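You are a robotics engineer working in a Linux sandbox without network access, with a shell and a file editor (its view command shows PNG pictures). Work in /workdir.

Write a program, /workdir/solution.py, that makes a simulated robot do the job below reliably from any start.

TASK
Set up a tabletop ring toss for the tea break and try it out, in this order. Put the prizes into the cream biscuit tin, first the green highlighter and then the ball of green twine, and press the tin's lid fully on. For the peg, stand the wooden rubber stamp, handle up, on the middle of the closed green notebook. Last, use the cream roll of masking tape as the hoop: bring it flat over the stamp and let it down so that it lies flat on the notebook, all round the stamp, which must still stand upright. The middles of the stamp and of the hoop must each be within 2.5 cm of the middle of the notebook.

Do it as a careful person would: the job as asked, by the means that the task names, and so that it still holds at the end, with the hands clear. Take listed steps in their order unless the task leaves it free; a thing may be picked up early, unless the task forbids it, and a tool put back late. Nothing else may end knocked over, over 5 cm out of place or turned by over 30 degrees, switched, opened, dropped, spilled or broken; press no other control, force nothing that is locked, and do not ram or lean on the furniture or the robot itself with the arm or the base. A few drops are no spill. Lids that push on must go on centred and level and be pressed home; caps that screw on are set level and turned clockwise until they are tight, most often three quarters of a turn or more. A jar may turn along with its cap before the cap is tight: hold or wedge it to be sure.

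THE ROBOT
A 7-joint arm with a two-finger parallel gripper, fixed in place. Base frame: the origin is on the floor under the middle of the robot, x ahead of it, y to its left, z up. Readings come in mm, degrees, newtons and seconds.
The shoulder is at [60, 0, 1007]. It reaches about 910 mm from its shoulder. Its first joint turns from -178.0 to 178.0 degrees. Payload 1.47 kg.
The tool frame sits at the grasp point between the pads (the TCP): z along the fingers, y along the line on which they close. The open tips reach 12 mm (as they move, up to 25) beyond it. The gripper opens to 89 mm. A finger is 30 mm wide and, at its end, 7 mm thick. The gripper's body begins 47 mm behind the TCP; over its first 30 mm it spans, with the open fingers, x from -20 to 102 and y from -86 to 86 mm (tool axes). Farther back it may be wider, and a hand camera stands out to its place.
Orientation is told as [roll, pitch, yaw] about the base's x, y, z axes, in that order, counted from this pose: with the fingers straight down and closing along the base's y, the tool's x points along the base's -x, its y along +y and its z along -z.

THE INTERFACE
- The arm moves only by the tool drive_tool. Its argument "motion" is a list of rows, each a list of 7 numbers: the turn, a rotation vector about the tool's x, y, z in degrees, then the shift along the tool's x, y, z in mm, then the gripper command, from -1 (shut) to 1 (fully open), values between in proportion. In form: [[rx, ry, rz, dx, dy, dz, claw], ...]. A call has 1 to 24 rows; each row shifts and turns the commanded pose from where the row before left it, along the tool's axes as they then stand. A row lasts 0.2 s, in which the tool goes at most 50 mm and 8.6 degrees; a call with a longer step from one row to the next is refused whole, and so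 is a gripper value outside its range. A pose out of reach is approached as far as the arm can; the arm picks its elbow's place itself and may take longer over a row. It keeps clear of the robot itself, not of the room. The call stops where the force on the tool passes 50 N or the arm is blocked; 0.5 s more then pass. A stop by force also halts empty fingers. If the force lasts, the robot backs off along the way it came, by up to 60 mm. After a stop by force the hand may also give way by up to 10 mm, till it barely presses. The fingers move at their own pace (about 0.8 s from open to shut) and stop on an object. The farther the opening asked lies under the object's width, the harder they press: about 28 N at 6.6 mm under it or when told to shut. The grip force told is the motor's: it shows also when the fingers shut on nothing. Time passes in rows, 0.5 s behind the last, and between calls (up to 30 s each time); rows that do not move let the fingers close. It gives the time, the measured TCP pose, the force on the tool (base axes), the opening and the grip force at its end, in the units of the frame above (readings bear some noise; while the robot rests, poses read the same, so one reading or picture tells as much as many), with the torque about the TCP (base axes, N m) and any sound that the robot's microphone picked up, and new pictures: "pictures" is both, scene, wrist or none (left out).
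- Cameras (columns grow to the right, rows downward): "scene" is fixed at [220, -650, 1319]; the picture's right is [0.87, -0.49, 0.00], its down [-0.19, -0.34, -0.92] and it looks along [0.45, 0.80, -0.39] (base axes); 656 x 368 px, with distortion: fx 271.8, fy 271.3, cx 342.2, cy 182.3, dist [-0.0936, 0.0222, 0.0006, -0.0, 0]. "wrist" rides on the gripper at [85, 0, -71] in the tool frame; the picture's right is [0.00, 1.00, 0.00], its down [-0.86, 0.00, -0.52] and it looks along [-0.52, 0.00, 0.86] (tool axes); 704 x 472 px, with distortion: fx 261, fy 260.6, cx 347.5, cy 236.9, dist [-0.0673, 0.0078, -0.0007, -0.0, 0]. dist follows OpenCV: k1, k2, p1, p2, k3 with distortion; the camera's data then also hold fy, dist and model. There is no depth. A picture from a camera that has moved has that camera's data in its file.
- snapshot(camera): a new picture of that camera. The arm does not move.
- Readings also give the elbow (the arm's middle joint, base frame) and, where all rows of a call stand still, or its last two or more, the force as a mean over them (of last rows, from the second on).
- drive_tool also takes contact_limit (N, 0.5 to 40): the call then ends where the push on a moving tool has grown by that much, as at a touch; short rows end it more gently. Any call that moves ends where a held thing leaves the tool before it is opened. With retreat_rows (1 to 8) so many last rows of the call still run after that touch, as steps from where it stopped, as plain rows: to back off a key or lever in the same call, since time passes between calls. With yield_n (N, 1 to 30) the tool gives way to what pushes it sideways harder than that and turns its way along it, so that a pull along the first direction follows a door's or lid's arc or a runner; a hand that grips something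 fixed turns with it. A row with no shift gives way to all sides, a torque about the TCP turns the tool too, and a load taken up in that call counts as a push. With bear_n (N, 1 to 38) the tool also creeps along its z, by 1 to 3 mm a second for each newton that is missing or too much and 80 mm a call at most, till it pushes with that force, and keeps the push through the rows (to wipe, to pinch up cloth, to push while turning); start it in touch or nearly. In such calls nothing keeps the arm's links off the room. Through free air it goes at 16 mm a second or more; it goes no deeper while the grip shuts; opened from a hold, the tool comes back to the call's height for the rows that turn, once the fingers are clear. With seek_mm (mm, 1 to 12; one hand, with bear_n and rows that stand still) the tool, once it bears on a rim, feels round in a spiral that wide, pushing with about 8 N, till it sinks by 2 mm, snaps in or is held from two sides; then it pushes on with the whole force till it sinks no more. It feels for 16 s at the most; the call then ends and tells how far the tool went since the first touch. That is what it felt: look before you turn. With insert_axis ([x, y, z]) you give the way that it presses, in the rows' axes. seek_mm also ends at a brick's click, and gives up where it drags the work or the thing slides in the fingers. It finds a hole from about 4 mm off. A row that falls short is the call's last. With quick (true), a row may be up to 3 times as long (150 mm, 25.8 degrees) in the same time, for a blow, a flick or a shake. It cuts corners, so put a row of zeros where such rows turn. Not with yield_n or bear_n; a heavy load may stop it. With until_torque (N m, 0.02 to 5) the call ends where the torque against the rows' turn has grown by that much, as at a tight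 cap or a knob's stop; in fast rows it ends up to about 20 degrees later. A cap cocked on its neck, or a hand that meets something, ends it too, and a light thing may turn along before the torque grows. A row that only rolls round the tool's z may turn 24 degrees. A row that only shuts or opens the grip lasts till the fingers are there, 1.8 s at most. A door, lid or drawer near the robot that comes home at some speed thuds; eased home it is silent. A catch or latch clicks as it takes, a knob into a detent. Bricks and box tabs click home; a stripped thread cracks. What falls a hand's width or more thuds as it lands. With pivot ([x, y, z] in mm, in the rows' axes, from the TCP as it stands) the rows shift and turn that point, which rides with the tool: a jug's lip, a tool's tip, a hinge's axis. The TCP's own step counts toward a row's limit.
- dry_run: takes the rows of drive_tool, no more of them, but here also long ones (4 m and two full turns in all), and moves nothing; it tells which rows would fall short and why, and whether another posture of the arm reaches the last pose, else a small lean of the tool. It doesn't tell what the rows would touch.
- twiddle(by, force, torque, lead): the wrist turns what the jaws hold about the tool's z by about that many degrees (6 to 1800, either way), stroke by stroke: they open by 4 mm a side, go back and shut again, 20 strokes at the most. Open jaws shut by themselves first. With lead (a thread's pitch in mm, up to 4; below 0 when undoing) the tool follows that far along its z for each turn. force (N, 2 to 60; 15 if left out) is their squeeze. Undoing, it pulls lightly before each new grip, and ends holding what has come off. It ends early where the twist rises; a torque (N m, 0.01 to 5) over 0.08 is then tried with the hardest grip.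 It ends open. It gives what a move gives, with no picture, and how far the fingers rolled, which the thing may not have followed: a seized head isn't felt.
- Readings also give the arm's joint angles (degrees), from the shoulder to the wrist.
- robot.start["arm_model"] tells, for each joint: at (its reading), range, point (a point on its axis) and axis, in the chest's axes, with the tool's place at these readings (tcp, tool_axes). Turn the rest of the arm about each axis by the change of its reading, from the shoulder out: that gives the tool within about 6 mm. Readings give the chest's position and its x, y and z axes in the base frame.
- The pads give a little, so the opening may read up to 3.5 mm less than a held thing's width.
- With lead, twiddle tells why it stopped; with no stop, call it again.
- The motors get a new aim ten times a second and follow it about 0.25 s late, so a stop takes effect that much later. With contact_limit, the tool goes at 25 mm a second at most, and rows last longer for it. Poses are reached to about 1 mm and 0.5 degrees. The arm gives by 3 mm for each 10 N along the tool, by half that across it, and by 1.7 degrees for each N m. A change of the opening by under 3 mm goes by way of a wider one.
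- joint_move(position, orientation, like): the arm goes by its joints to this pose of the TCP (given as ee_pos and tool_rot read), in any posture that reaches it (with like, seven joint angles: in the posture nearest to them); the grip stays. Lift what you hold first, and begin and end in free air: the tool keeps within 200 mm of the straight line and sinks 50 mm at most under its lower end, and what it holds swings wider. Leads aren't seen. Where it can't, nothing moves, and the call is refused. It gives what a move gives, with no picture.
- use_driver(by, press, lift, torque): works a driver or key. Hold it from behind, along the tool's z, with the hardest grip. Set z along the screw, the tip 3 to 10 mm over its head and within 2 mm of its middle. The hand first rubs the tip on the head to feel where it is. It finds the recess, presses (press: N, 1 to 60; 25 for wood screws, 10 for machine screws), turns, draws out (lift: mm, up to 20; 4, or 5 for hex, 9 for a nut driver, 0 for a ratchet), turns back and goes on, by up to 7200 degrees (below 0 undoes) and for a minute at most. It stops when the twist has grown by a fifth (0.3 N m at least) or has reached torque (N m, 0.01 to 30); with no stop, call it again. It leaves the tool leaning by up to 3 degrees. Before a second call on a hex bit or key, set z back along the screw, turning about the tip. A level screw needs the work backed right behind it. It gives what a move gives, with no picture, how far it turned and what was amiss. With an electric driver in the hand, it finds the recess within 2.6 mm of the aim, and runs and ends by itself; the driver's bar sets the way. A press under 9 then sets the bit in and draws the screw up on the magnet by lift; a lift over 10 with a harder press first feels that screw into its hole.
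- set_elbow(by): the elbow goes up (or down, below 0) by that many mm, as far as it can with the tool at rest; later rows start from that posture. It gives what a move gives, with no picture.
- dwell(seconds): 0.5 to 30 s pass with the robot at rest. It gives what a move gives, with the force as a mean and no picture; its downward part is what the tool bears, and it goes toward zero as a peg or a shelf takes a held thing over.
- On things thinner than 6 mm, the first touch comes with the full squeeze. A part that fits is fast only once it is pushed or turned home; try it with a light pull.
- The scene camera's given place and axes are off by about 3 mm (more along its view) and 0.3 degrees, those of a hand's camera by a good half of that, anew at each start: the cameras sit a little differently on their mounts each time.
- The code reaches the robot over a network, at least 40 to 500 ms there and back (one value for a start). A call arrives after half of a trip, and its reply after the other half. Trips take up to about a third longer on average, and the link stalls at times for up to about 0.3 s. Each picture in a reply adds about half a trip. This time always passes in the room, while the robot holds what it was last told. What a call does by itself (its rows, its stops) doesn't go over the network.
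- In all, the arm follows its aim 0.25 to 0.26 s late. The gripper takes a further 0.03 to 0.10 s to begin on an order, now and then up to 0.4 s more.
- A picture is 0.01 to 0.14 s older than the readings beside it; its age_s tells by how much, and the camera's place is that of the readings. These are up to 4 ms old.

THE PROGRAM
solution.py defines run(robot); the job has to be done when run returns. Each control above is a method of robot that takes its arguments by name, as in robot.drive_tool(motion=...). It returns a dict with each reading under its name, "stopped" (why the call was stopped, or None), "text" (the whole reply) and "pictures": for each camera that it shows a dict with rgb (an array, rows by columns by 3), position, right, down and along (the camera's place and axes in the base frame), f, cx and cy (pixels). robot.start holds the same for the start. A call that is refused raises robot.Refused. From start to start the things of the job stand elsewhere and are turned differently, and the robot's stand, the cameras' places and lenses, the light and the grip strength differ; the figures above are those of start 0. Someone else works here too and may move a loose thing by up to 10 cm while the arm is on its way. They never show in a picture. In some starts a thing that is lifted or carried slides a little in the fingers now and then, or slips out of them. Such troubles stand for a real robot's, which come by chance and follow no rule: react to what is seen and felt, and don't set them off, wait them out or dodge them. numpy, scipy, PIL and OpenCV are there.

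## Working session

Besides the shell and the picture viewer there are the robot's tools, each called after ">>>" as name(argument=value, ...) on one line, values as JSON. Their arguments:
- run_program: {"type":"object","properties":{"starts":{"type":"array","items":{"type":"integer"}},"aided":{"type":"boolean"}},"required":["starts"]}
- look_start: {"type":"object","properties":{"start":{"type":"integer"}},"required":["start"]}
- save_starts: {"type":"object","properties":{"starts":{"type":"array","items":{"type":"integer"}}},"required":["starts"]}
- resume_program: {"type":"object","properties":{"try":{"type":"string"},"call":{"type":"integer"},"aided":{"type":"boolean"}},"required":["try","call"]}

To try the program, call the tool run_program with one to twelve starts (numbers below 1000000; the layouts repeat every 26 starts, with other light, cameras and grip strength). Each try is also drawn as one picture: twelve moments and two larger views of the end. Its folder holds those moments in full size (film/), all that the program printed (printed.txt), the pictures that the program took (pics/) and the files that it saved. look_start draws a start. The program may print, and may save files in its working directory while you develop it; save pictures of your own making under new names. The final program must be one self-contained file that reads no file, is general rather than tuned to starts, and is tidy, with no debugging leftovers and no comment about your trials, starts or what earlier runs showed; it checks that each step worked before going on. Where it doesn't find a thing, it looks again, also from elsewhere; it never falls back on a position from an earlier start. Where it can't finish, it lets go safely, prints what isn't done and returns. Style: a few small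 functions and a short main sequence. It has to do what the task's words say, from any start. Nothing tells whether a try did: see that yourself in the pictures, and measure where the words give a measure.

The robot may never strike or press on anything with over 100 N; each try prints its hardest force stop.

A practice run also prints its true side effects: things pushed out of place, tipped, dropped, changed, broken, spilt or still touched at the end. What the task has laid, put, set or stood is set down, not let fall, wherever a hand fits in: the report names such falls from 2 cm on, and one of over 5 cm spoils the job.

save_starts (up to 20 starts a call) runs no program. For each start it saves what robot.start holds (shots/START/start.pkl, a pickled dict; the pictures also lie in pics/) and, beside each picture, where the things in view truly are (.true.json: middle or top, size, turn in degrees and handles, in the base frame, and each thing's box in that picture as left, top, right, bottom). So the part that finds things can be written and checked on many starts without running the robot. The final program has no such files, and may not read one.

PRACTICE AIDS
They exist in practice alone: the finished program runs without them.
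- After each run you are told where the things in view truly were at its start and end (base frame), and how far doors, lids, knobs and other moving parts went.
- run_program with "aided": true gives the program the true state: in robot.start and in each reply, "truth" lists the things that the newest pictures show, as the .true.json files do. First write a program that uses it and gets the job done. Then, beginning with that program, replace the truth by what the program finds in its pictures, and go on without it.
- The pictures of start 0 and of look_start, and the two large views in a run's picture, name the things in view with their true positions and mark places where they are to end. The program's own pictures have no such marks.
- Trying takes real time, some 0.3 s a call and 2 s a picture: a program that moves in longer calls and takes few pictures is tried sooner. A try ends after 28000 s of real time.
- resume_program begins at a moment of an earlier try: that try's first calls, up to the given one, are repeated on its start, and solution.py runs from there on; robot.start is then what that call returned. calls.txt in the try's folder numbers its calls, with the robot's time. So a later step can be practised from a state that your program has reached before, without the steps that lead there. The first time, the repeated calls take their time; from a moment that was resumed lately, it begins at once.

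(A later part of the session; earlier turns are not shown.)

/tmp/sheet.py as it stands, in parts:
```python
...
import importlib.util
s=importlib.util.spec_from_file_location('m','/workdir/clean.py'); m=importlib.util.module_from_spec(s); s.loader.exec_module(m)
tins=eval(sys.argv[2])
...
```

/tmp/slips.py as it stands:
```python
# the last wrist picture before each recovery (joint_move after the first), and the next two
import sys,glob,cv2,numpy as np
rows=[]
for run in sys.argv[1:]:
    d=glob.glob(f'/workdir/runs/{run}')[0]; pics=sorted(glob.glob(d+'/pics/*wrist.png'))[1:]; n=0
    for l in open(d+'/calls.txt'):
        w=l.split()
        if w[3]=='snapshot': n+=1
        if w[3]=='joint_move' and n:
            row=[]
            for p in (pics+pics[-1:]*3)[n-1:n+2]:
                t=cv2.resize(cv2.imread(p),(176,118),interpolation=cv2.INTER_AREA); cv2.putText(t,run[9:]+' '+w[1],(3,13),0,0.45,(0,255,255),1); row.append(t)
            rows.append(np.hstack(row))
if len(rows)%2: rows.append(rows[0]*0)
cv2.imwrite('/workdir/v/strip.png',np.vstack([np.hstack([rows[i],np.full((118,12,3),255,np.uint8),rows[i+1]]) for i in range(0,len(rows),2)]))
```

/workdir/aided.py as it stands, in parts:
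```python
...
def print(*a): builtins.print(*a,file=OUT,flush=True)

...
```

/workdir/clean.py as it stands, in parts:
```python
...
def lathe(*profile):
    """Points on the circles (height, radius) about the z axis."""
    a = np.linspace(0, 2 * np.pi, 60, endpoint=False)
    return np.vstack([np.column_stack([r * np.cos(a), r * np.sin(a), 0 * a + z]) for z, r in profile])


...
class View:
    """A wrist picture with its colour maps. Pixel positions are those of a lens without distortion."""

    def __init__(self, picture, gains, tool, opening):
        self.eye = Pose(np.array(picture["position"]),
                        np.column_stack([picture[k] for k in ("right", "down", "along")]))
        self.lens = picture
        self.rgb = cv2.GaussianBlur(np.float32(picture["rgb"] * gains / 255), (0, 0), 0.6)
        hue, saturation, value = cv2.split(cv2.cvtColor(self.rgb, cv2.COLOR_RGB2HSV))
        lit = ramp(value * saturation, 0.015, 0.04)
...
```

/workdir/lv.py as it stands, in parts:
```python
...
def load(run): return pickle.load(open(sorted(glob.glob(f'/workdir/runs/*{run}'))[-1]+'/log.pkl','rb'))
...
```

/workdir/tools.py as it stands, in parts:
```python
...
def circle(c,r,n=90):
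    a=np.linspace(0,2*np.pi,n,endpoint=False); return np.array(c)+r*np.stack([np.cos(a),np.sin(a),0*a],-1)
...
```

View /workdir/v/sheet.png

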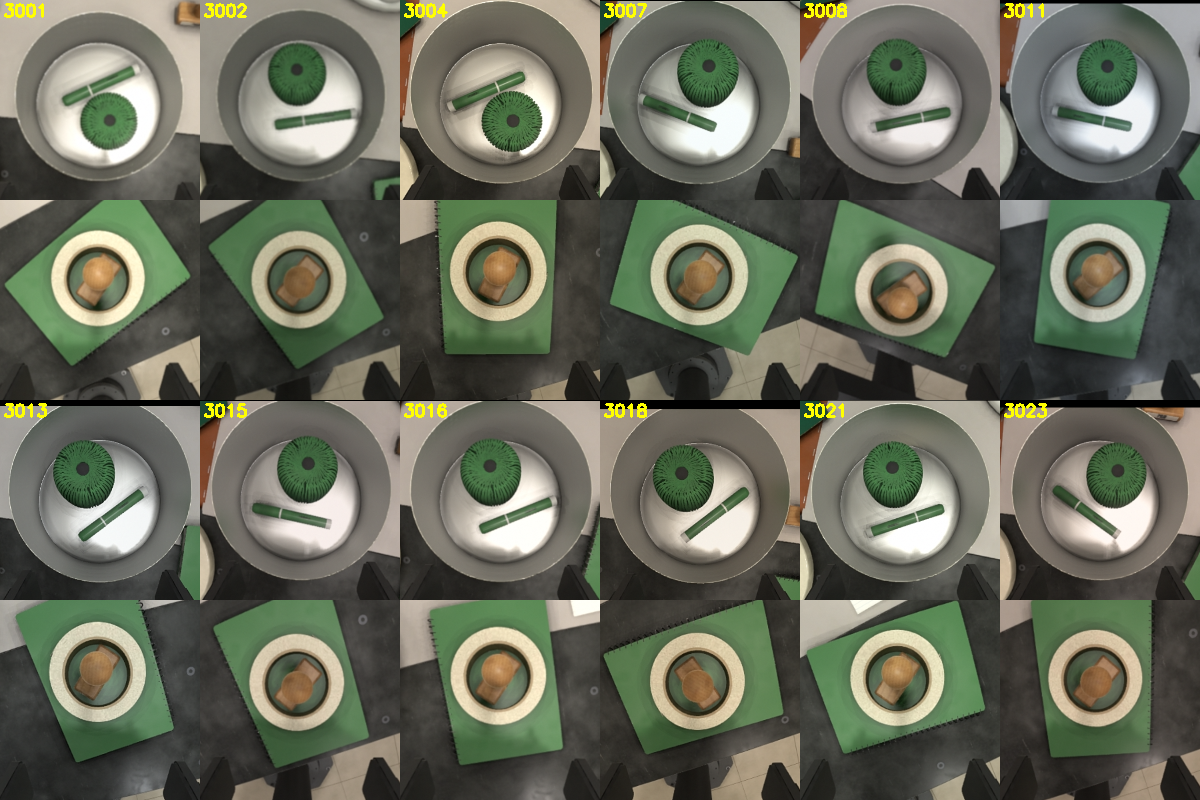

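View /workdir/v/strip.png

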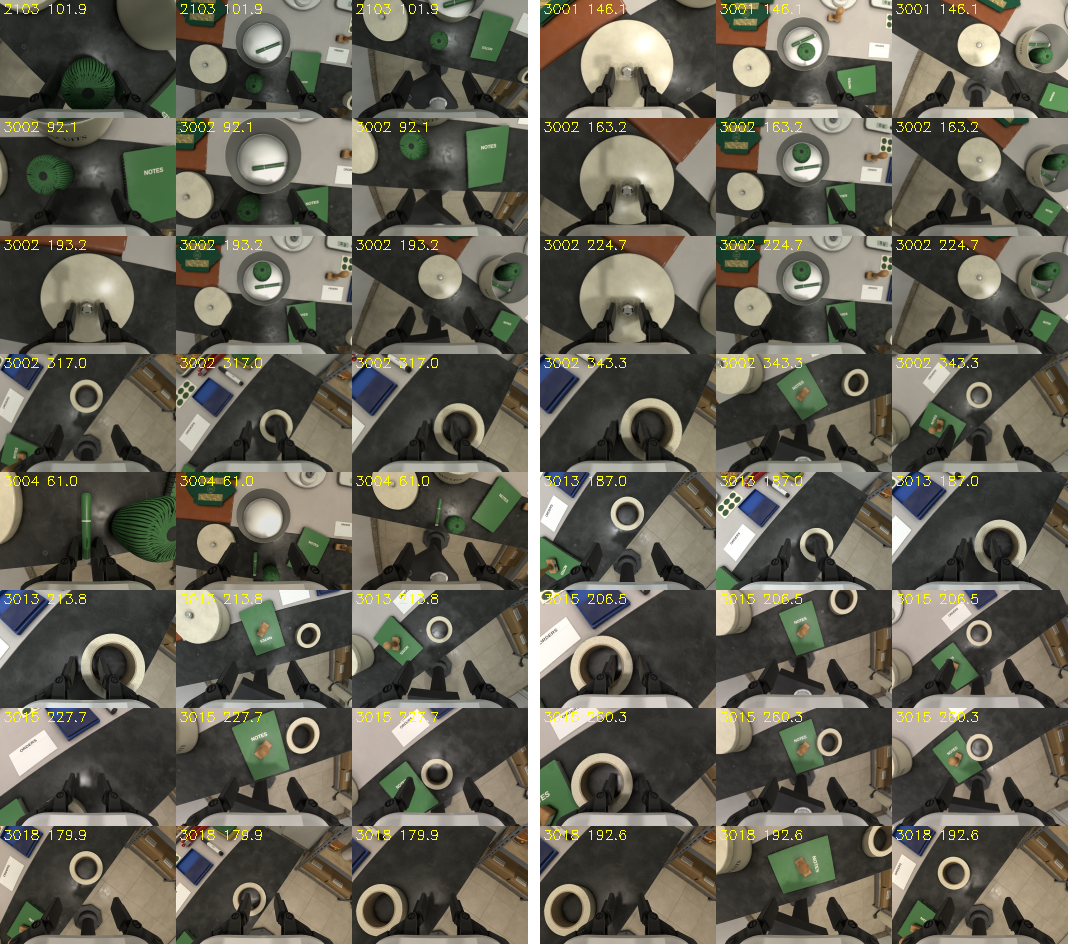

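>>> run_program(starts=[3017,3019,3020,3022,3024,3025,3026,3029,3032,3035,3036,3038])

```text
start 3017: the program ran to its end; ended at 279 s after 147 calls; force stops 0; side effects: none; picture: runs/040_start3017/film.png
truly, at the start (base frame, mm): highlighter middle [198.0, 430.0, 758.0], turned -134.0 degrees; biscuit tin middle [464.0, 544.0, 792.0], turned -131.0 degrees; ball of twine middle [293.0, 309.0, 785.0], turned 154.0 degrees; rubber stamp middle [624.0, 449.0, 789.0], turned -45.0 degrees; notebook middle [477.0, 214.0, 756.0], turned -77.0 degrees; masking tape middle [730.0, 31.0, 762.0], turned 1.0 degrees
truly, at the end (base frame, mm): biscuit tin middle [462.0, 544.0, 792.0], turned -131.0 degrees; rubber stamp middle [477.0, 208.0, 802.0], turned -15.0 degrees; notebook middle [477.0, 214.0, 756.0], turned -77.0 degrees; masking tape middle [478.0, 209.0, 775.0], turned -19.0 degrees; order card middle [742.0, 248.0, 750.0], turned -43.0 degrees; lid middle [462.0, 544.0, 838.0], turned -76.0 degrees
truly, parts that move: top green box blank left dust flap turns from 90 (shut) to 0 (open) degrees: 0 at the start, 0 to 0 on the way, 0 at the end; desk fan speed dial turns from 0 (shut) to 120 (open) degrees: 0 at the start, 0 to 0 on the way, 0 at the end; desk fan vanes turns from 0 (shut) to 180 (open) degrees: -0 at the start, -0 to -0 on the way, -0 at the end; top green box blank tuck flap turns from 90 (shut) to 0 (open) degrees: -0.1 at the start, -0.1 to -0.1 on the way, -0.1 at the end; green box blank tuck flap turns from 90 (shut) to 0 (open) degrees: 0 at the start, 0 to 0 on the way, 0 at the end; top green box blank left back hook flap turns from 90 (shut) to 0 (open) degrees: -0 at the start, -0 to -0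 on the way, -0 at the end; green box blank tuck flap turns from 90 (shut) to 0 (open) degrees: -0 at the start, -0 to -0 on the way, -0 at the end; green box blank left back hook flap turns from 90 (shut) to 0 (open) degrees: -0 at the start, -0 to -0 on the way, -0 at the end
Mishap: the highlighter is no longer where it was
The ring toss is set up and tried out.

start 3019: the program ran to its end; ended at 251 s after 132 calls; force stops 0; side effects: none; picture: runs/040_start3019/film.png
truly, at the start (base frame, mm): highlighter middle [240.0, 354.0, 758.0], turned 45.0 degrees; biscuit tin middle [420.0, 465.0, 792.0], turned -133.0 degrees; ball of twine middle [332.0, 271.0, 785.0], turned -41.0 degrees; rubber stamp middle [810.0, 273.0, 789.0], turned -45.0 degrees; notebook middle [472.0, 214.0, 756.0], turned -47.0 degrees; masking tape middle [642.0, -12.0, 762.0], turned -155.0 degrees
truly, at the end (base frame, mm): biscuit tin middle [405.0, 538.0, 792.0], turned -131.0 degrees; rubber stamp middle [474.0, 212.0, 802.0], turned 0.0 degrees; notebook middle [472.0, 214.0, 756.0], turned -47.0 degrees; masking tape middle [475.0, 213.0, 775.0], turned -154.0 degrees; order card middle [742.0, 177.0, 750.0], turned -43.0 degrees; lid middle [405.0, 538.0, 838.0], turned 2.0 degrees
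truly, parts that move: top green box blank left dust flap turns from 90 (shut) to 0 (open) degrees: 0 at the start, 0 to 0 on the way, 0 at the end; top green box blank tuck flap turns from 90 (shut) to 0 (open) degrees: -0.1 at the start, -0.1 to -0.1 on the way, -0.1 at the end; green box blank tuck flap turns from 90 (shut) to 0 (open) degrees: 0 at the start, 0 to 0 on the way, 0 at the end; green box blank tuck flap turns from 90 (shut) to 0 (open) degrees: -0 at the start, -0 to -0 on the way, -0 at the end; desk fan speed dial turns from 0 (shut) to 120 (open) degrees: 0 at the start, 0 to 0 on the way, 0 at the end; green box blank tuck flap turns from 90 (shut) to 0 (open) degrees: 0 at the start, 0 to 0 on the way, 0 at the end; top green box blank left back hook flap turns from 90 (shut) to 0 (open) degrees: -0 at the start, -0 to -0 on the way, -0 at the end; top green box blank lid turns from 90 (shut) to 0 (open) degrees: 0 at the start, 0 to 0 on the way, 0 at the end
The ring toss is set up and tried out.

start 3020: the program ran to its end; ended at 234 s after 136 calls; force stops 0; side effects: none; picture: runs/040_start3020/film.png
truly, at the start (base frame, mm): highlighter middle [410.0, 355.0, 758.0], turned 28.0 degrees; biscuit tin middle [600.0, 290.0, 792.0], turned -90.0 degrees; ball of twine middle [342.0, 229.0, 785.0], turned 85.0 degrees; rubber stamp middle [750.0, -127.0, 789.0], turned -90.0 degrees; notebook middle [457.0, 21.0, 756.0], turned 13.0 degrees; masking tape middle [382.0, -298.0, 762.0], turned 159.0 degrees; order card middle [600.0, -150.0, 750.0], turned -88.0 degrees; ink pad middle [599.0, -305.0, 757.0], turned -90.0 degrees; ink pad lid middle [671.0, -305.0, 752.0], turned to 180.0 degrees (shut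 0.0, open 180.0)
truly, at the end (base frame, mm): biscuit tin middle [599.0, 291.0, 792.0], turned -90.0 degrees; rubber stamp middle [461.0, 19.0, 802.0], turned -135.0 degrees; notebook middle [457.0, 21.0, 756.0], turned 13.0 degrees; masking tape middle [461.0, 18.0, 775.0], turned -111.0 degrees; order card middle [600.0, -150.0, 750.0], turned -88.0 degrees; lid middle [599.0, 291.0, 838.0], turned 121.0 degrees; ink pad middle [599.0, -305.0, 757.0], turned -90.0 degrees; desk fan speed dial middle [815.0, 110.0, 797.0], turned to 0.0 degrees (shut 0.0, open 120.0); ink pad lid middle [671.0, -305.0, 752.0], turned to 180.0 degrees (shut 0.0, open 180.0); desk fan vanes middle [843.0, 110.0, 1015.0], turned to -0.0 degrees (shut 0.0, open 180.0)
truly, parts that move: ink pad lid turns from 0 (shut) to 180 (open) degrees: 180 at the start, 180 to 180 on the way, 180 at the end; desk fan vanes turns from 0 (shut) to 180 (open) degrees: -0 at the start, -0 to -0 on the way, -0 at the end; top green box blank left dust flap turns from 90 (shut) to 0 (open) degrees: 0 at the start, 0 to 0 on the way, 0 at the end; desk fan speed dial turns from 0 (shut) to 120 (open) degrees: 0 at the start, 0 to 0 on the way, 0 at the end; top green box blank tuck flap turns from 90 (shut) to 0 (open) degrees: -0.1 at the start, -0.1 to -0.1 on the way, -0.1 at the end; green box blank tuck flap turns from 90 (shut) to 0 (open) degrees: 0 at the start, 0 to 0 on the way, 0 at the end; green box blank tuck flap turns from 90 (shut) to 0 (open) degrees: -0 at the start, -0 to -0 on the way, -0 at the end; top green box blank left back hook flap turns from 90 (shut) to 0 (open) degrees: -0 at the start, -0 to -0 on the way, -0 at the end
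The ring toss is set up and tried out.

start 3022: the program ran to its end; ended at 246 s after 150 calls; force stops 0; side effects: none; picture: runs/040_start3022/film.png
truly, at the start (base frame, mm): highlighter middle [347.0, 289.0, 758.0], turned -117.0 degrees; biscuit tin middle [425.0, 507.0, 792.0], turned -25.0 degrees; ball of twine middle [280.0, 365.0, 785.0], turned -112.0 degrees; rubber stamp middle [735.0, 281.0, 789.0], turned -45.0 degrees; notebook middle [503.0, 132.0, 756.0], turned 46.0 degrees; masking tape middle [684.0, 15.0, 762.0], turned 173.0 degrees; order card middle [707.0, 212.0, 750.0], turned -43.0 degrees
truly, at the end (base frame, mm): biscuit tin middle [427.0, 510.0, 792.0], turned -25.0 degrees; rubber stamp middle [505.0, 133.0, 802.0], turned -15.0 degrees; notebook middle [503.0, 132.0, 756.0], turned 46.0 degrees; masking tape middle [504.0, 132.0, 775.0], turned 165.0 degrees; order card middle [707.0, 212.0, 750.0], turned -43.0 degrees; ink pad middle [816.0, 102.0, 757.0], turned -45.0 degrees; lid middle [427.0, 510.0, 837.0], turned -136.0 degrees
truly, parts that move: top green box blank left dust flap turns from 90 (shut) to 0 (open) degrees: 0 at the start, 0 to 0 on the way, 0 at the end; desk fan speed dial turns from 0 (shut) to 120 (open) degrees: 0 at the start, 0 to 0 on the way, 0 at the end; desk fan vanes turns from 0 (shut) to 180 (open) degrees: -0 at the start, -0 to -0 on the way, -0 at the end; top green box blank tuck flap turns from 90 (shut) to 0 (open) degrees: -0.1 at the start, -0.1 to -0.1 on the way, -0.1 at the end; green box blank tuck flap turns from 90 (shut) to 0 (open) degrees: -0.1 at the start, -0.1 to -0.1 on the way, -0.1 at the end; green box blank tuck flap turns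 from 90 (shut) to 0 (open) degrees: 0 at the start, 0 to 0 on the way, 0 at the end; green box blank tuck flap turns from 90 (shut) to 0 (open) degrees: 0 at the start, 0 to 0 on the way, 0 at the end; green box blank tuck flap turns from 90 (shut) to 0 (open) degrees: -0 at the start, -0 to -0 on the way, -0 at the end
Mishap: the tape is no longer where it was
The ring toss is set up and tried out.

start 3024: the program ran to its end; ended at 215 s after 138 calls; force stops 0; side effects: none; picture: runs/040_start3024/film.png
truly, at the start (base frame, mm): highlighter middle [194.0, 322.0, 758.0], turned 139.0 degrees; biscuit tin middle [396.0, 523.0, 792.0], turned -45.0 degrees; ball of twine middle [300.0, 367.0, 785.0], turned 42.0 degrees; rubber stamp middle [640.0, 395.0, 789.0], turned -45.0 degrees; notebook middle [441.0, 262.0, 756.0], turned -38.0 degrees; masking tape middle [658.0, -50.0, 762.0], turned 139.0 degrees; lid middle [134.0, 573.0, 767.0], turned -45.0 degrees
truly, at the end (base frame, mm): biscuit tin middle [396.0, 526.0, 792.0], turned -45.0 degrees; rubber stamp middle [442.0, 259.0, 802.0], turned 0.0 degrees; notebook middle [441.0, 262.0, 756.0], turned -38.0 degrees; masking tape middle [443.0, 259.0, 775.0], turned 140.0 degrees; lid middle [396.0, 526.0, 838.0], turned -135.0 degrees; order card middle [707.0, 212.0, 750.0], turned -43.0 degrees; desk fan speed dial middle [675.0, 548.0, 797.0], turned to 0.0 degrees (shut 0.0, open 120.0)
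truly, parts that move: top green box blank left dust flap turns from 90 (shut) to 0 (open) degrees: 0 at the start, 0 to 0 on the way, 0 at the end; top green box blank tuck flap turns from 90 (shut) to 0 (open) degrees: -0.1 at the start, -0.1 to -0.1 on the way, -0.1 at the end; green box blank tuck flap turns from 90 (shut) to 0 (open) degrees: 0 at the start, 0 to 0 on the way, 0 at the end; desk fan speed dial turns from 0 (shut) to 120 (open) degrees: 0 at the start, 0 to 0 on the way, 0 at the end; green box blank tuck flap turns from 90 (shut) to 0 (open) degrees: 0 at the start, 0 to 0 on the way, 0 at the end; green box blank tuck flap turns from 90 (shut) to 0 (open) degrees: -0 at the start, -0 to -0 on the way, -0 at the end; top green box blank left back hook flap turns from 90 (shut) to 0 (open) degrees: -0 at the start, -0 to -0 on the way, -0 at the end; green box blank tuck flap turns from 90 (shut) to 0 (open) degrees: 0 at the start, 0 to 0 on the way, 0 at the end
The ring toss is set up and tried out.

start 3025: the program ran to its end; ended at 259 s after 141 calls; force stops 0; side effects: none; picture: runs/040_start3025/film.png
truly, at the start (base frame, mm): highlighter middle [190.0, 506.0, 758.0], turned 42.0 degrees; biscuit tin middle [418.0, 580.0, 792.0], turned -54.0 degrees; ball of twine middle [259.0, 342.0, 785.0], turned -118.0 degrees; rubber stamp middle [664.0, 431.0, 789.0], turned -45.0 degrees; notebook middle [452.0, 283.0, 756.0], turned -45.0 degrees; masking tape middle [738.0, 63.0, 762.0], turned -21.0 degrees; lid middle [134.0, 644.0, 767.0], turned -45.0 degrees
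truly, at the end (base frame, mm): biscuit tin middle [418.0, 580.0, 792.0], turned -54.0 degrees; rubber stamp middle [455.0, 282.0, 802.0], turned -1.0 degrees; notebook middle [452.0, 283.0, 756.0], turned -45.0 degrees; masking tape middle [455.0, 283.0, 775.0], turned -28.0 degrees; lid middle [418.0, 580.0, 838.0], turned 57.0 degrees; order card middle [707.0, 283.0, 750.0], turned -43.0 degrees; ink pad middle [816.0, 173.0, 757.0], turned -45.0 degrees
truly, parts that move: desk fan speed dial turns from 0 (shut) to 120 (open) degrees: 0 at the start, 0 to 0 on the way, 0 at the end; top green box blank left dust flap turns from 90 (shut) to 0 (open) degrees: 0 at the start, 0 to 0 on the way, 0 at the end; top green box blank tuck flap turns from 90 (shut) to 0 (open) degrees: -0.1 at the start, -0.1 to -0.1 on the way, -0.1 at the end; green box blank tuck flap turns from 90 (shut) to 0 (open) degrees: 0 at the start, 0 to 0 on the way, 0 at the end; top green box blank lid turns from 90 (shut) to 0 (open) degrees: 0 at the start, 0 to 0 on the way, 0 at the end; green box blank left dust flap turns from 90 (shut) to 0 (open) degrees: 0 at the start, 0 to 0 on the way, 0 at the end; green box blank tuck flap turns from 90 (shut) to 0 (open) degrees: -0.1 at the start, -0.1 to -0.1 on the way, -0.1 at the end; green box blank tuck flap turns from 90 (shut) to 0 (open) degrees: 0 at the start, 0 to 0 on the way, 0 at the end
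The ring toss is set up and tried out.

start 3026: the program ran to its end; ended at 282 s after 177 calls; force stops 0; side effects: none; picture: runs/040_start3026/film.png
truly, at the start (base frame, mm): highlighter middle [254.0, 247.0, 758.0], turned 151.0 degrees; biscuit tin middle [415.0, 499.0, 792.0], turned 60.0 degrees; ball of twine middle [184.0, 374.0, 785.0], turned 128.0 degrees; rubber stamp middle [611.0, 405.0, 789.0], turned -45.0 degrees; notebook middle [466.0, 197.0, 756.0], turned -29.0 degrees; masking tape middle [763.0, -92.0, 762.0], turned -84.0 degrees; order card middle [707.0, 212.0, 750.0], turned -43.0 degrees
truly, at the end (base frame, mm): biscuit tin middle [416.0, 500.0, 792.0], turned 60.0 degrees; rubber stamp middle [470.0, 195.0, 802.0], turned -14.0 degrees; notebook middle [466.0, 197.0, 756.0], turned -29.0 degrees; masking tape middle [471.0, 196.0, 775.0], turned -89.0 degrees; order card middle [707.0, 212.0, 750.0], turned -43.0 degrees; lid middle [416.0, 500.0, 838.0], turned 17.0 degrees; ink pad middle [816.0, 102.0, 757.0], turned -45.0 degrees
truly, parts that move: top green box blank left dust flap turns from 90 (shut) to 0 (open) degrees: 0 at the start, 0 to 0 on the way, 0 at the end; desk fan speed dial turns from 0 (shut) to 120 (open) degrees: 0 at the start, 0 to 0 on the way, 0 at the end; top green box blank tuck flap turns from 90 (shut) to 0 (open) degrees: -0.1 at the start, -0.1 to -0.1 on the way, -0.1 at the end; desk fan vanes turns from 0 (shut) to 180 (open) degrees: -0 at the start, -0 to -0 on the way, -0 at the end; green box blank tuck flap turns from 90 (shut) to 0 (open) degrees: 0 at the start, 0 to 0 on the way, 0 at the end; green box blank tuck flap turns from 90 (shut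) to 0 (open) degrees: -0 at the start, -0 to -0 on the way, -0 at the end; top green box blank left back hook flap turns from 90 (shut) to 0 (open) degrees: -0 at the start, -0 to -0 on the way, -0 at the end; green box blank left back hook flap turns from 90 (shut) to 0 (open) degrees: -0 at the start, -0 to -0 on the way, -0 at the end
Mishap: the highlighter is no longer where it was
Mishap: stopped in row 3: the held thing left the tool; the commanded pose is now the measured one
The ring toss is set up and tried out.

start 3029: the program ran to its end; ended at 243 s after 143 calls; force stops 0; side effects: none; picture: runs/040_start3029/film.png
truly, at the start (base frame, mm): highlighter middle [210.0, 448.0, 758.0], turned -130.0 degrees; biscuit tin middle [457.0, 523.0, 792.0], turned 129.0 degrees; ball of twine middle [269.0, 270.0, 785.0], turned 51.0 degrees; rubber stamp middle [604.0, 285.0, 789.0], turned -45.0 degrees; notebook middle [428.0, 163.0, 756.0], turned 47.0 degrees; masking tape middle [708.0, 12.0, 762.0], turned 155.0 degrees
truly, at the end (base frame, mm): biscuit tin middle [458.0, 525.0, 792.0], turned 129.0 degrees; rubber stamp middle [430.0, 164.0, 802.0], turned -104.0 degrees; notebook middle [428.0, 163.0, 756.0], turned 47.0 degrees; masking tape middle [430.0, 163.0, 775.0], turned -129.0 degrees; order card middle [707.0, 212.0, 750.0], turned -43.0 degrees; lid middle [458.0, 525.0, 838.0], turned -150.0 degrees
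truly, parts that move: desk fan speed dial turns from 0 (shut) to 120 (open) degrees: 0 at the start, 0 to 0 on the way, 0 at the end; top green box blank left dust flap turns from 90 (shut) to 0 (open) degrees: 0 at the start, 0 to 0 on the way, 0 at the end; desk fan vanes turns from 0 (shut) to 180 (open) degrees: -0 at the start, -0 to -0 on the way, -0 at the end; top green box blank left back hook flap turns from 90 (shut) to 0 (open) degrees: -0 at the start, -0 to -0 on the way, -0 at the end; top green box blank tuck flap turns from 90 (shut) to 0 (open) degrees: -0.1 at the start, -0.1 to -0.1 on the way, -0.1 at the end; green box blank left back hook flap turns from 90 (shut) to 0 (open) degrees: -0 at the start, -0 to -0 on the way, -0 at the end; green box blank left back hook flap turns from 90 (shut) to 0 (open) degrees: -0 at the start, -0 to -0 on the way, -0 at the end; green box blank tuck flap turns from 90 (shut) to 0 (open) degrees: 0 at the start, -0.1 to 0 on the way, -0.1 at the end
Mishap: the twine is no longer where it was
The ring toss is set up and tried out.

start 3032: the program ran to its end; ended at 387 s after 214 calls; force stops 0; side effects: none; picture: runs/040_start3032/film.png
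truly, at the start (base frame, mm): highlighter middle [467.0, 122.0, 758.0], turned 31.0 degrees; biscuit tin middle [678.0, 78.0, 792.0], turned -4.0 degrees; ball of twine middle [513.0, -8.0, 785.0], turned 17.0 degrees; rubber stamp middle [830.0, -304.0, 789.0], turned -90.0 degrees; notebook middle [559.0, -295.0, 756.0], turned 11.0 degrees; masking tape middle [511.0, -506.0, 762.0], turned -83.0 degrees; lid middle [550.0, 310.0, 767.0], turned -90.0 degrees
truly, at the end (base frame, mm): biscuit tin middle [680.0, 75.0, 792.0], turned -4.0 degrees; rubber stamp middle [565.0, -293.0, 802.0], turned -45.0 degrees; notebook middle [559.0, -295.0, 756.0], turned 11.0 degrees; masking tape middle [564.0, -292.0, 775.0], turned -77.0 degrees; order card middle [700.0, -350.0, 750.0], turned -88.0 degrees; ink pad middle [699.0, -505.0, 757.0], turned -90.0 degrees; lid middle [680.0, 75.0, 838.0], turned -48.0 degrees; ink pad lid middle [771.0, -505.0, 752.0], turned to 180.0 degrees (shut 0.0, open 180.0); round sticker middle [846.0, -397.0, 751.0], turned -90.0 degrees; round sticker middle [846.0, -435.0, 751.0], turned -90.0 degrees; backing card of the stickers middle [865.0, -435.0, 750.0], turned -90.0 degrees; round sticker middle [846.0, -473.0, 751.0], turned -90.0 degrees; round sticker middle [884.0, -397.0, 751.0], turned -90.0 degrees
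truly, parts that move: top green box blank left dust flap turns from 90 (shut) to 0 (open) degrees: 0 at the start, 0 to 0 on the way, 0 at the end; top green box blank tuck flap turns from 90 (shut) to 0 (open) degrees: -0.1 at the start, -0.1 to -0.1 on the way, -0.1 at the end; green box blank tuck flap turns from 90 (shut) to 0 (open) degrees: 0 at the start, 0 to 0 on the way, 0 at the end; desk fan speed dial turns from 0 (shut) to 120 (open) degrees: 0 at the start, 0 to 0 on the way, 0 at the end; green box blank tuck flap turns from 90 (shut) to 0 (open) degrees: -0 at the start, -0 to -0 on the way, -0 at the end; green box blank tuck flap turns from 90 (shut) to 0 (open) degrees: 0 at the start, 0 to 0 on the way, 0 at the end; top green box blank left back hook flap turns from 90 (shut) to 0 (open) degrees: -0 at the start, -0 to -0 on the way, -0 at the end; green box blank left back hook flap turns from 90 (shut) to 0 (open) degrees: -0 at the start, -0 to -0 on the way, -0 at the end
Mishap: stopped in row 2: the held thing left the tool; the commanded pose is now the measured one
Mishap: stopped in row 2: the held thing left the tool; the commanded pose is now the measured one
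Mishap: stopped in row 10: the held thing left the tool; the commanded pose is now the measured one
Mishap: stopped in row 1: the held thing left the tool; the commanded pose is now the measured one
Mishap: stopped in row 1: the held thing left the tool; the commanded pose is now the measured one
The ring toss is set up and tried out.

start 3035: the program ran to its end; ended at 315 s after 133 calls; force stops 0; side effects: none; picture: runs/040_start3035/film.png
truly, at the start (base frame, mm): highlighter middle [228.0, 378.0, 758.0], turned -145.0 degrees; biscuit tin middle [464.0, 514.0, 792.0], turned -130.0 degrees; ball of twine middle [358.0, 342.0, 785.0], turned 110.0 degrees; rubber stamp middle [607.0, 422.0, 789.0], turned -45.0 degrees; notebook middle [472.0, 212.0, 756.0], turned -49.0 degrees; masking tape middle [730.0, -17.0, 762.0], turned 168.0 degrees
truly, at the end (base frame, mm): biscuit tin middle [467.0, 514.0, 792.0], turned -130.0 degrees; rubber stamp middle [476.0, 210.0, 802.0], turned -120.0 degrees; notebook middle [472.0, 212.0, 756.0], turned -49.0 degrees; masking tape middle [476.0, 210.0, 775.0], turned -135.0 degrees; lid middle [467.0, 514.0, 838.0], turned -79.0 degrees; order card middle [742.0, 248.0, 750.0], turned -43.0 degrees
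truly, parts that move: desk fan speed dial turns from 0 (shut) to 120 (open) degrees: 0 at the start, 0 to 0 on the way, 0 at the end; top green box blank left dust flap turns from 90 (shut) to 0 (open) degrees: 0 at the start, 0 to 0 on the way, 0 at the end; green box blank left dust flap turns from 90 (shut) to 0 (open) degrees: 0 at the start, 0 to 0 on the way, 0 at the end; green box blank left dust flap turns from 90 (shut) to 0 (open) degrees: 0 at the start, 0 to 0 on the way, 0 at the end; desk fan vanes turns from 0 (shut) to 180 (open) degrees: -0 at the start, -0 to -0 on the way, -0 at the end; top green box blank tuck flap turns from 90 (shut) to 0 (open) degrees: -0.1 at the start, -0.1 to -0.1 on the way, -0.1 at the end; green box blank tuck flap turns from 90 (shut) to 0 (open) degrees: -0.1 at the start, -0.1 to -0.1 on the way, -0.1 at the end; green box blank tuck flap turns from 90 (shut) to 0 (open) degrees: 0 at the start, 0 to 0 on the way, 0 at the end
Mishap: stopped in row 12: the held thing left the tool; the commanded pose is now the measured one
The ring toss is set up and tried out.

start 3036: the program ran to its end; ended at 244 s after 146 calls; force stops 0; side effects: none; picture: runs/040_start3036/film.png
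truly, at the start (base frame, mm): highlighter middle [339.0, 374.0, 758.0], turned 177.0 degrees; biscuit tin middle [580.0, 246.0, 792.0], turned -4.0 degrees; ball of twine middle [383.0, 270.0, 785.0], turned 109.0 degrees; rubber stamp middle [751.0, -85.0, 789.0], turned -90.0 degrees; notebook middle [420.0, 30.0, 756.0], turned -90.0 degrees; masking tape middle [402.0, -143.0, 762.0], turned -132.0 degrees; lid middle [450.0, 510.0, 767.0], turned -90.0 degrees
truly, at the end (base frame, mm): biscuit tin middle [582.0, 246.0, 792.0], turned -4.0 degrees; rubber stamp middle [423.0, 26.0, 802.0], turned -119.0 degrees; notebook middle [420.0, 30.0, 756.0], turned -90.0 degrees; masking tape middle [422.0, 27.0, 775.0], turned -94.0 degrees; lid middle [582.0, 246.0, 838.0], turned -51.0 degrees; order card middle [600.0, -150.0, 750.0], turned -88.0 degrees; ink pad middle [599.0, -305.0, 757.0], turned -90.0 degrees; desk fan speed dial middle [815.0, 110.0, 797.0], turned to 0.0 degrees (shut 0.0, open 120.0)
truly, parts that move: desk fan vanes turns from 0 (shut) to 180 (open) degrees: -0 at the start, -0 to -0 on the way, -0 at the end; desk fan speed dial turns from 0 (shut) to 120 (open) degrees: 0 at the start, 0 to 0 on the way, 0 at the end; top green box blank left dust flap turns from 90 (shut) to 0 (open) degrees: 0 at the start, 0 to 0 on the way, 0 at the end; green box blank left dust flap turns from 90 (shut) to 0 (open) degrees: 0 at the start, 0 to 0 on the way, 0 at the end; top green box blank tuck flap turns from 90 (shut) to 0 (open) degrees: -0.1 at the start, -0.1 to -0.1 on the way, -0.1 at the end; green box blank tuck flap turns from 90 (shut) to 0 (open) degrees: 0 at the start, -0.1 to 0 on the way, -0.1 at the end; top green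 box blank left back hook flap turns from 90 (shut) to 0 (open) degrees: -0 at the start, -0 to -0 on the way, -0 at the end; green box blank left back hook flap turns from 90 (shut) to 0 (open) degrees: -0 at the start, -0 to -0 on the way, -0 at the end
Mishap: the highlighter is no longer where it was
The ring toss is set up and tried out.

start 3038: the program ran to its end; ended at 237 s after 132 calls; force stops 0; side effects: none; picture: runs/040_start3038/film.png
truly, at the start (base frame, mm): highlighter middle [350.0, 418.0, 758.0], turned 175.0 degrees; biscuit tin middle [565.0, 316.0, 792.0], turned -95.0 degrees; ball of twine middle [389.0, 267.0, 785.0], turned -164.0 degrees; rubber stamp middle [729.0, -79.0, 789.0], turned -90.0 degrees; notebook middle [434.0, 57.0, 756.0], turned 96.0 degrees; masking tape middle [342.0, -158.0, 762.0], turned -22.0 degrees; order card middle [550.0, -100.0, 750.0], turned -88.0 degrees; ink pad middle [549.0, -255.0, 757.0], turned -90.0 degrees
truly, at the end (base frame, mm): biscuit tin middle [557.0, 254.0, 792.0], turned -103.0 degrees; rubber stamp middle [435.0, 59.0, 802.0], turned -120.0 degrees; notebook middle [434.0, 57.0, 756.0], turned 96.0 degrees; masking tape middle [437.0, 58.0, 775.0], turned 8.0 degrees; lid middle [557.0, 254.0, 838.0], turned -59.0 degrees; order card middle [550.0, -100.0, 750.0], turned -88.0 degrees; ink pad middle [549.0, -255.0, 757.0], turned -90.0 degrees; round sticker middle [696.0, -147.0, 751.0], turned -90.0 degrees; desk fan speed dial middle [765.0, 160.0, 797.0], turned to 0.0 degrees (shut 0.0, open 120.0); ink pad lid middle [621.0, -255.0, 752.0], turned to 180.0 degrees (shut 0.0, open 180.0); round sticker middle [696.0, -185.0, 751.0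], turned -90.0 degrees; desk fan vanes middle [793.0, 160.0, 1015.0], turned to -0.0 degrees (shut 0.0, open 180.0); round sticker middle [734.0, -147.0, 751.0], turned -90.0 degrees; backing card of the stickers middle [715.0, -185.0, 750.0], turned -90.0 degrees; round sticker middle [696.0, -223.0, 751.0], turned -90.0 degrees; round sticker middle [734.0, -185.0, 751.0], turned -90.0 degrees
truly, parts that move: desk fan vanes turns from 0 (shut) to 180 (open) degrees: -0 at the start, -0 to -0 on the way, -0 at the end; desk fan speed dial turns from 0 (shut) to 120 (open) degrees: 0 at the start, 0 to 0 on the way, 0 at the end; top green box blank left dust flap turns from 90 (shut) to 0 (open) degrees: 0 at the start, 0 to 0 on the way, 0 at the end; top green box blank left back hook flap turns from 90 (shut) to 0 (open) degrees: -0 at the start, -0 to -0 on the way, -0 at the end; top green box blank tuck flap turns from 90 (shut) to 0 (open) degrees: -0.1 at the start, -0.1 to -0.1 on the way, -0.1 at the end; green box blank left back hook flap turns from 90 (shut) to 0 (open) degrees: -0 at the start, -0 to -0 on the way, -0 at the end; green box blank left back hook flap turns from 90 (shut) to 0 (open) degrees: -0 at the start, -0 to -0 on the way, -0 at the end; green box blank tuck flap turns from 90 (shut) to 0 (open) degrees: 0 at the start, -0.1 to 0 on the way, -0.1 at the end
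The ring toss is set up and tried out.
```

```bash
cd /workdir && python3 /tmp/sheet.py 040 '{3017:(464,544),3019:(405,538),3020:(600,290),3022:(425,507),3024:(396,523),3025:(418,580),3026:(415,499),3029:(457,523),3032:(678,78),3035:(464,514),3036:(580,246),3038:(557,254)}'
python3 /tmp/slips.py 040_start3026 040_start3032 040_start3035
python3 - <<'E'
import glob,json,cv2,numpy as np
exec(open('/workdir/clean.py').read())
rows=[]
for s,a,b in ((3019,(420,465),(405,538)),(3038,(565,316),(557,254))):
    row=[]
    for p in sorted(glob.glob(f'runs/040_start{s}/pics/*wrist.png'))[1:7]:
        c=json.load(open(p[:-4]+'.json')); im=cv2.imread(p)
        R=np.column_stack([c[k] for k in('right','down','along')]); K=np.array([[c['f'],0,c['cx']],[0,c['fy'],c['cy']],[0,0,1]])
        for xy,col in((a,(0,0,255)),(b,(0,255,0))):
            q=(lathe((835,97.5))+[*xy,0]-c['position'])@R; q=q[(q[:,2]>30)&(np.hypot(q[:,0],q[:,1])<1.9*q[:,2])]
            if len(q):
                for u in cv2.projectPoints(q,np.zeros(3),np.zeros(3),K,np.array(c['dist'],float))[0][:,0]: cv2.circle(im,tuple(map(int,u)),3,col,-1)
        t=cv2.resize(im,(211,142),interpolation=cv2.INTER_AREA); cv2.putText(t,f"{s} z{c['position'][2]-750:.0f}",(3,13),0,0.45,(0,255,255),1); row.append(t)
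    rows.append(np.hstack(row))
cv2.imwrite('v/tinmove.png',np.vstack(rows))
E
```

```text
(no output)
```

View /workdir/v/sheet.png

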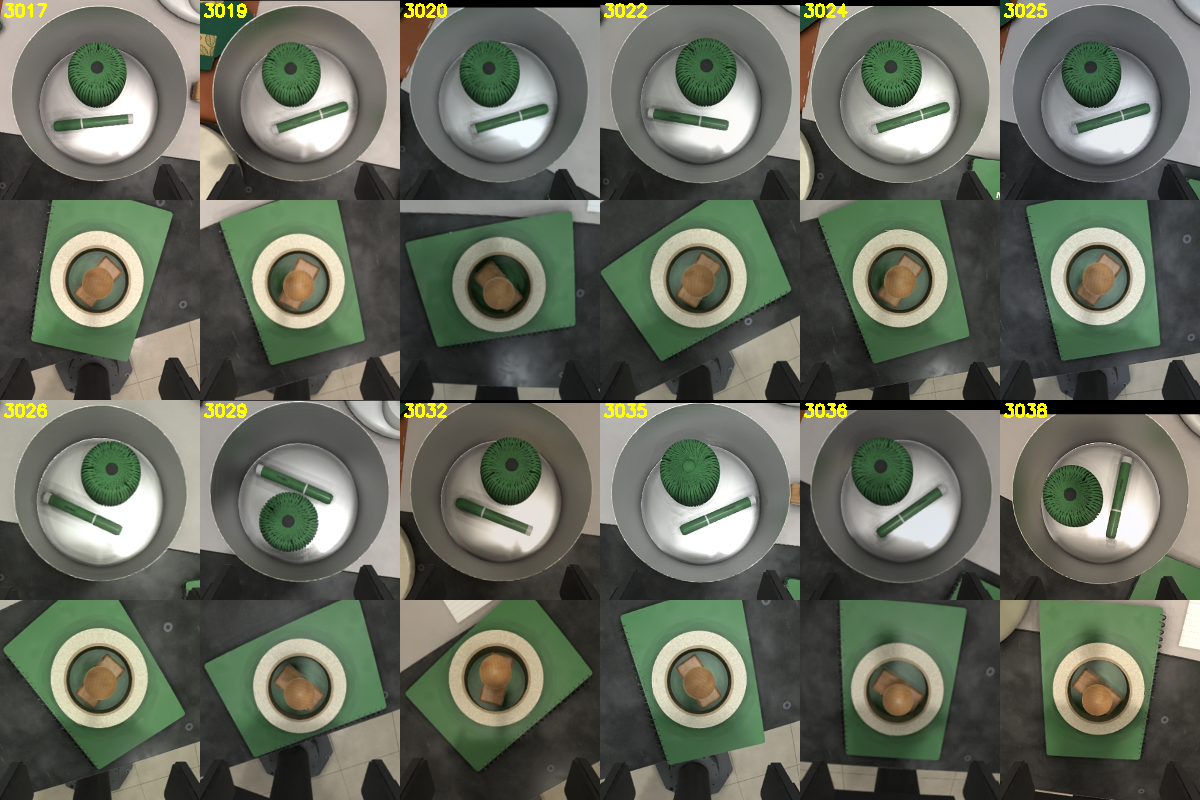

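View /workdir/v/strip.png

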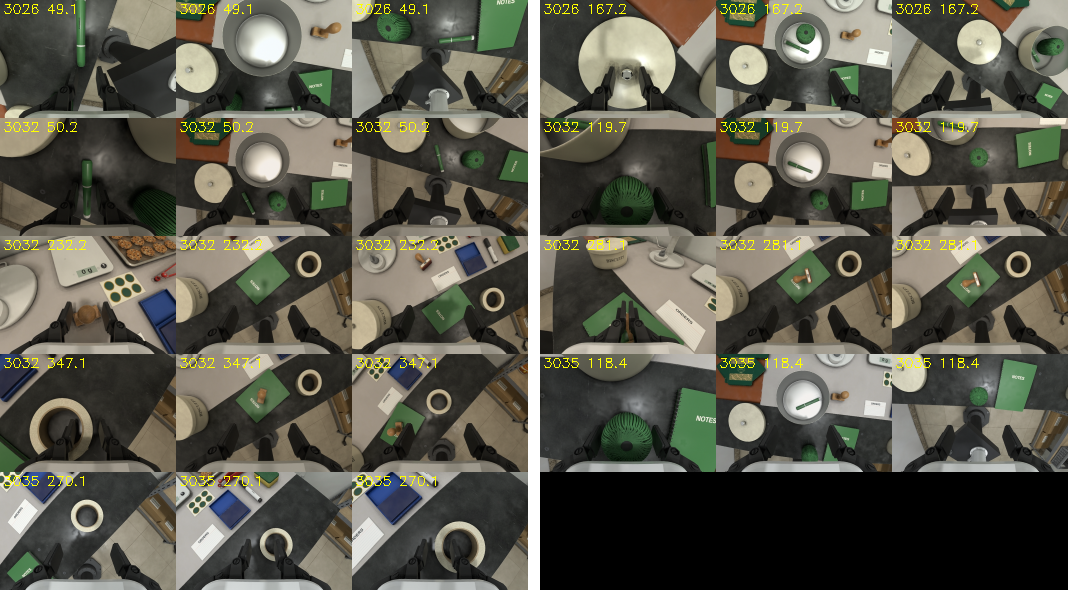

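View /workdir/v/tinmove.png

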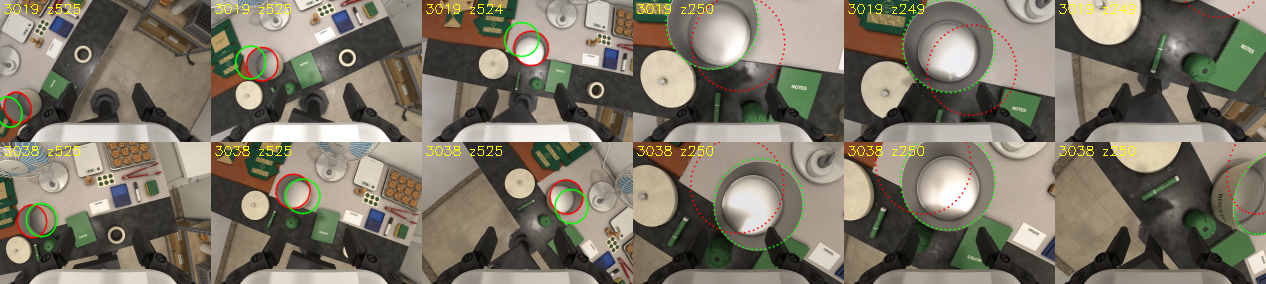

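```bash
cd /workdir && md5sum solution.py runs/038_start41/solution.py runs/039_start3001/solution.py runs/040_start3038/solution.py && python3 -c "import solution; print(callable(solution.run))" && grep -nE "open\(|pickle|truth|imwrite|imread|sleep" solution.py; grep -c "left the tool\|slipped" runs/0{38,39,40}_*/printed.txt | awk -F: '{s+=$2; n+=$2>0} END{print s" slips in "n" of "NR" tries"}'; grep -l "no longer" runs/0{38,39,40}_*/printed.txt | wc -l
```

```text
60ed5c1e85116150faf0e64ccc16df8c  solution.py
60ed5c1e85116150faf0e64ccc16df8c  runs/038_start41/solution.py
60ed5c1e85116150faf0e64ccc16df8c  runs/039_start3001/solution.py
60ed5c1e85116150faf0e64ccc16df8c  runs/040_start3038/solution.py
True
17 slips in 9 of 26 tries
8
```

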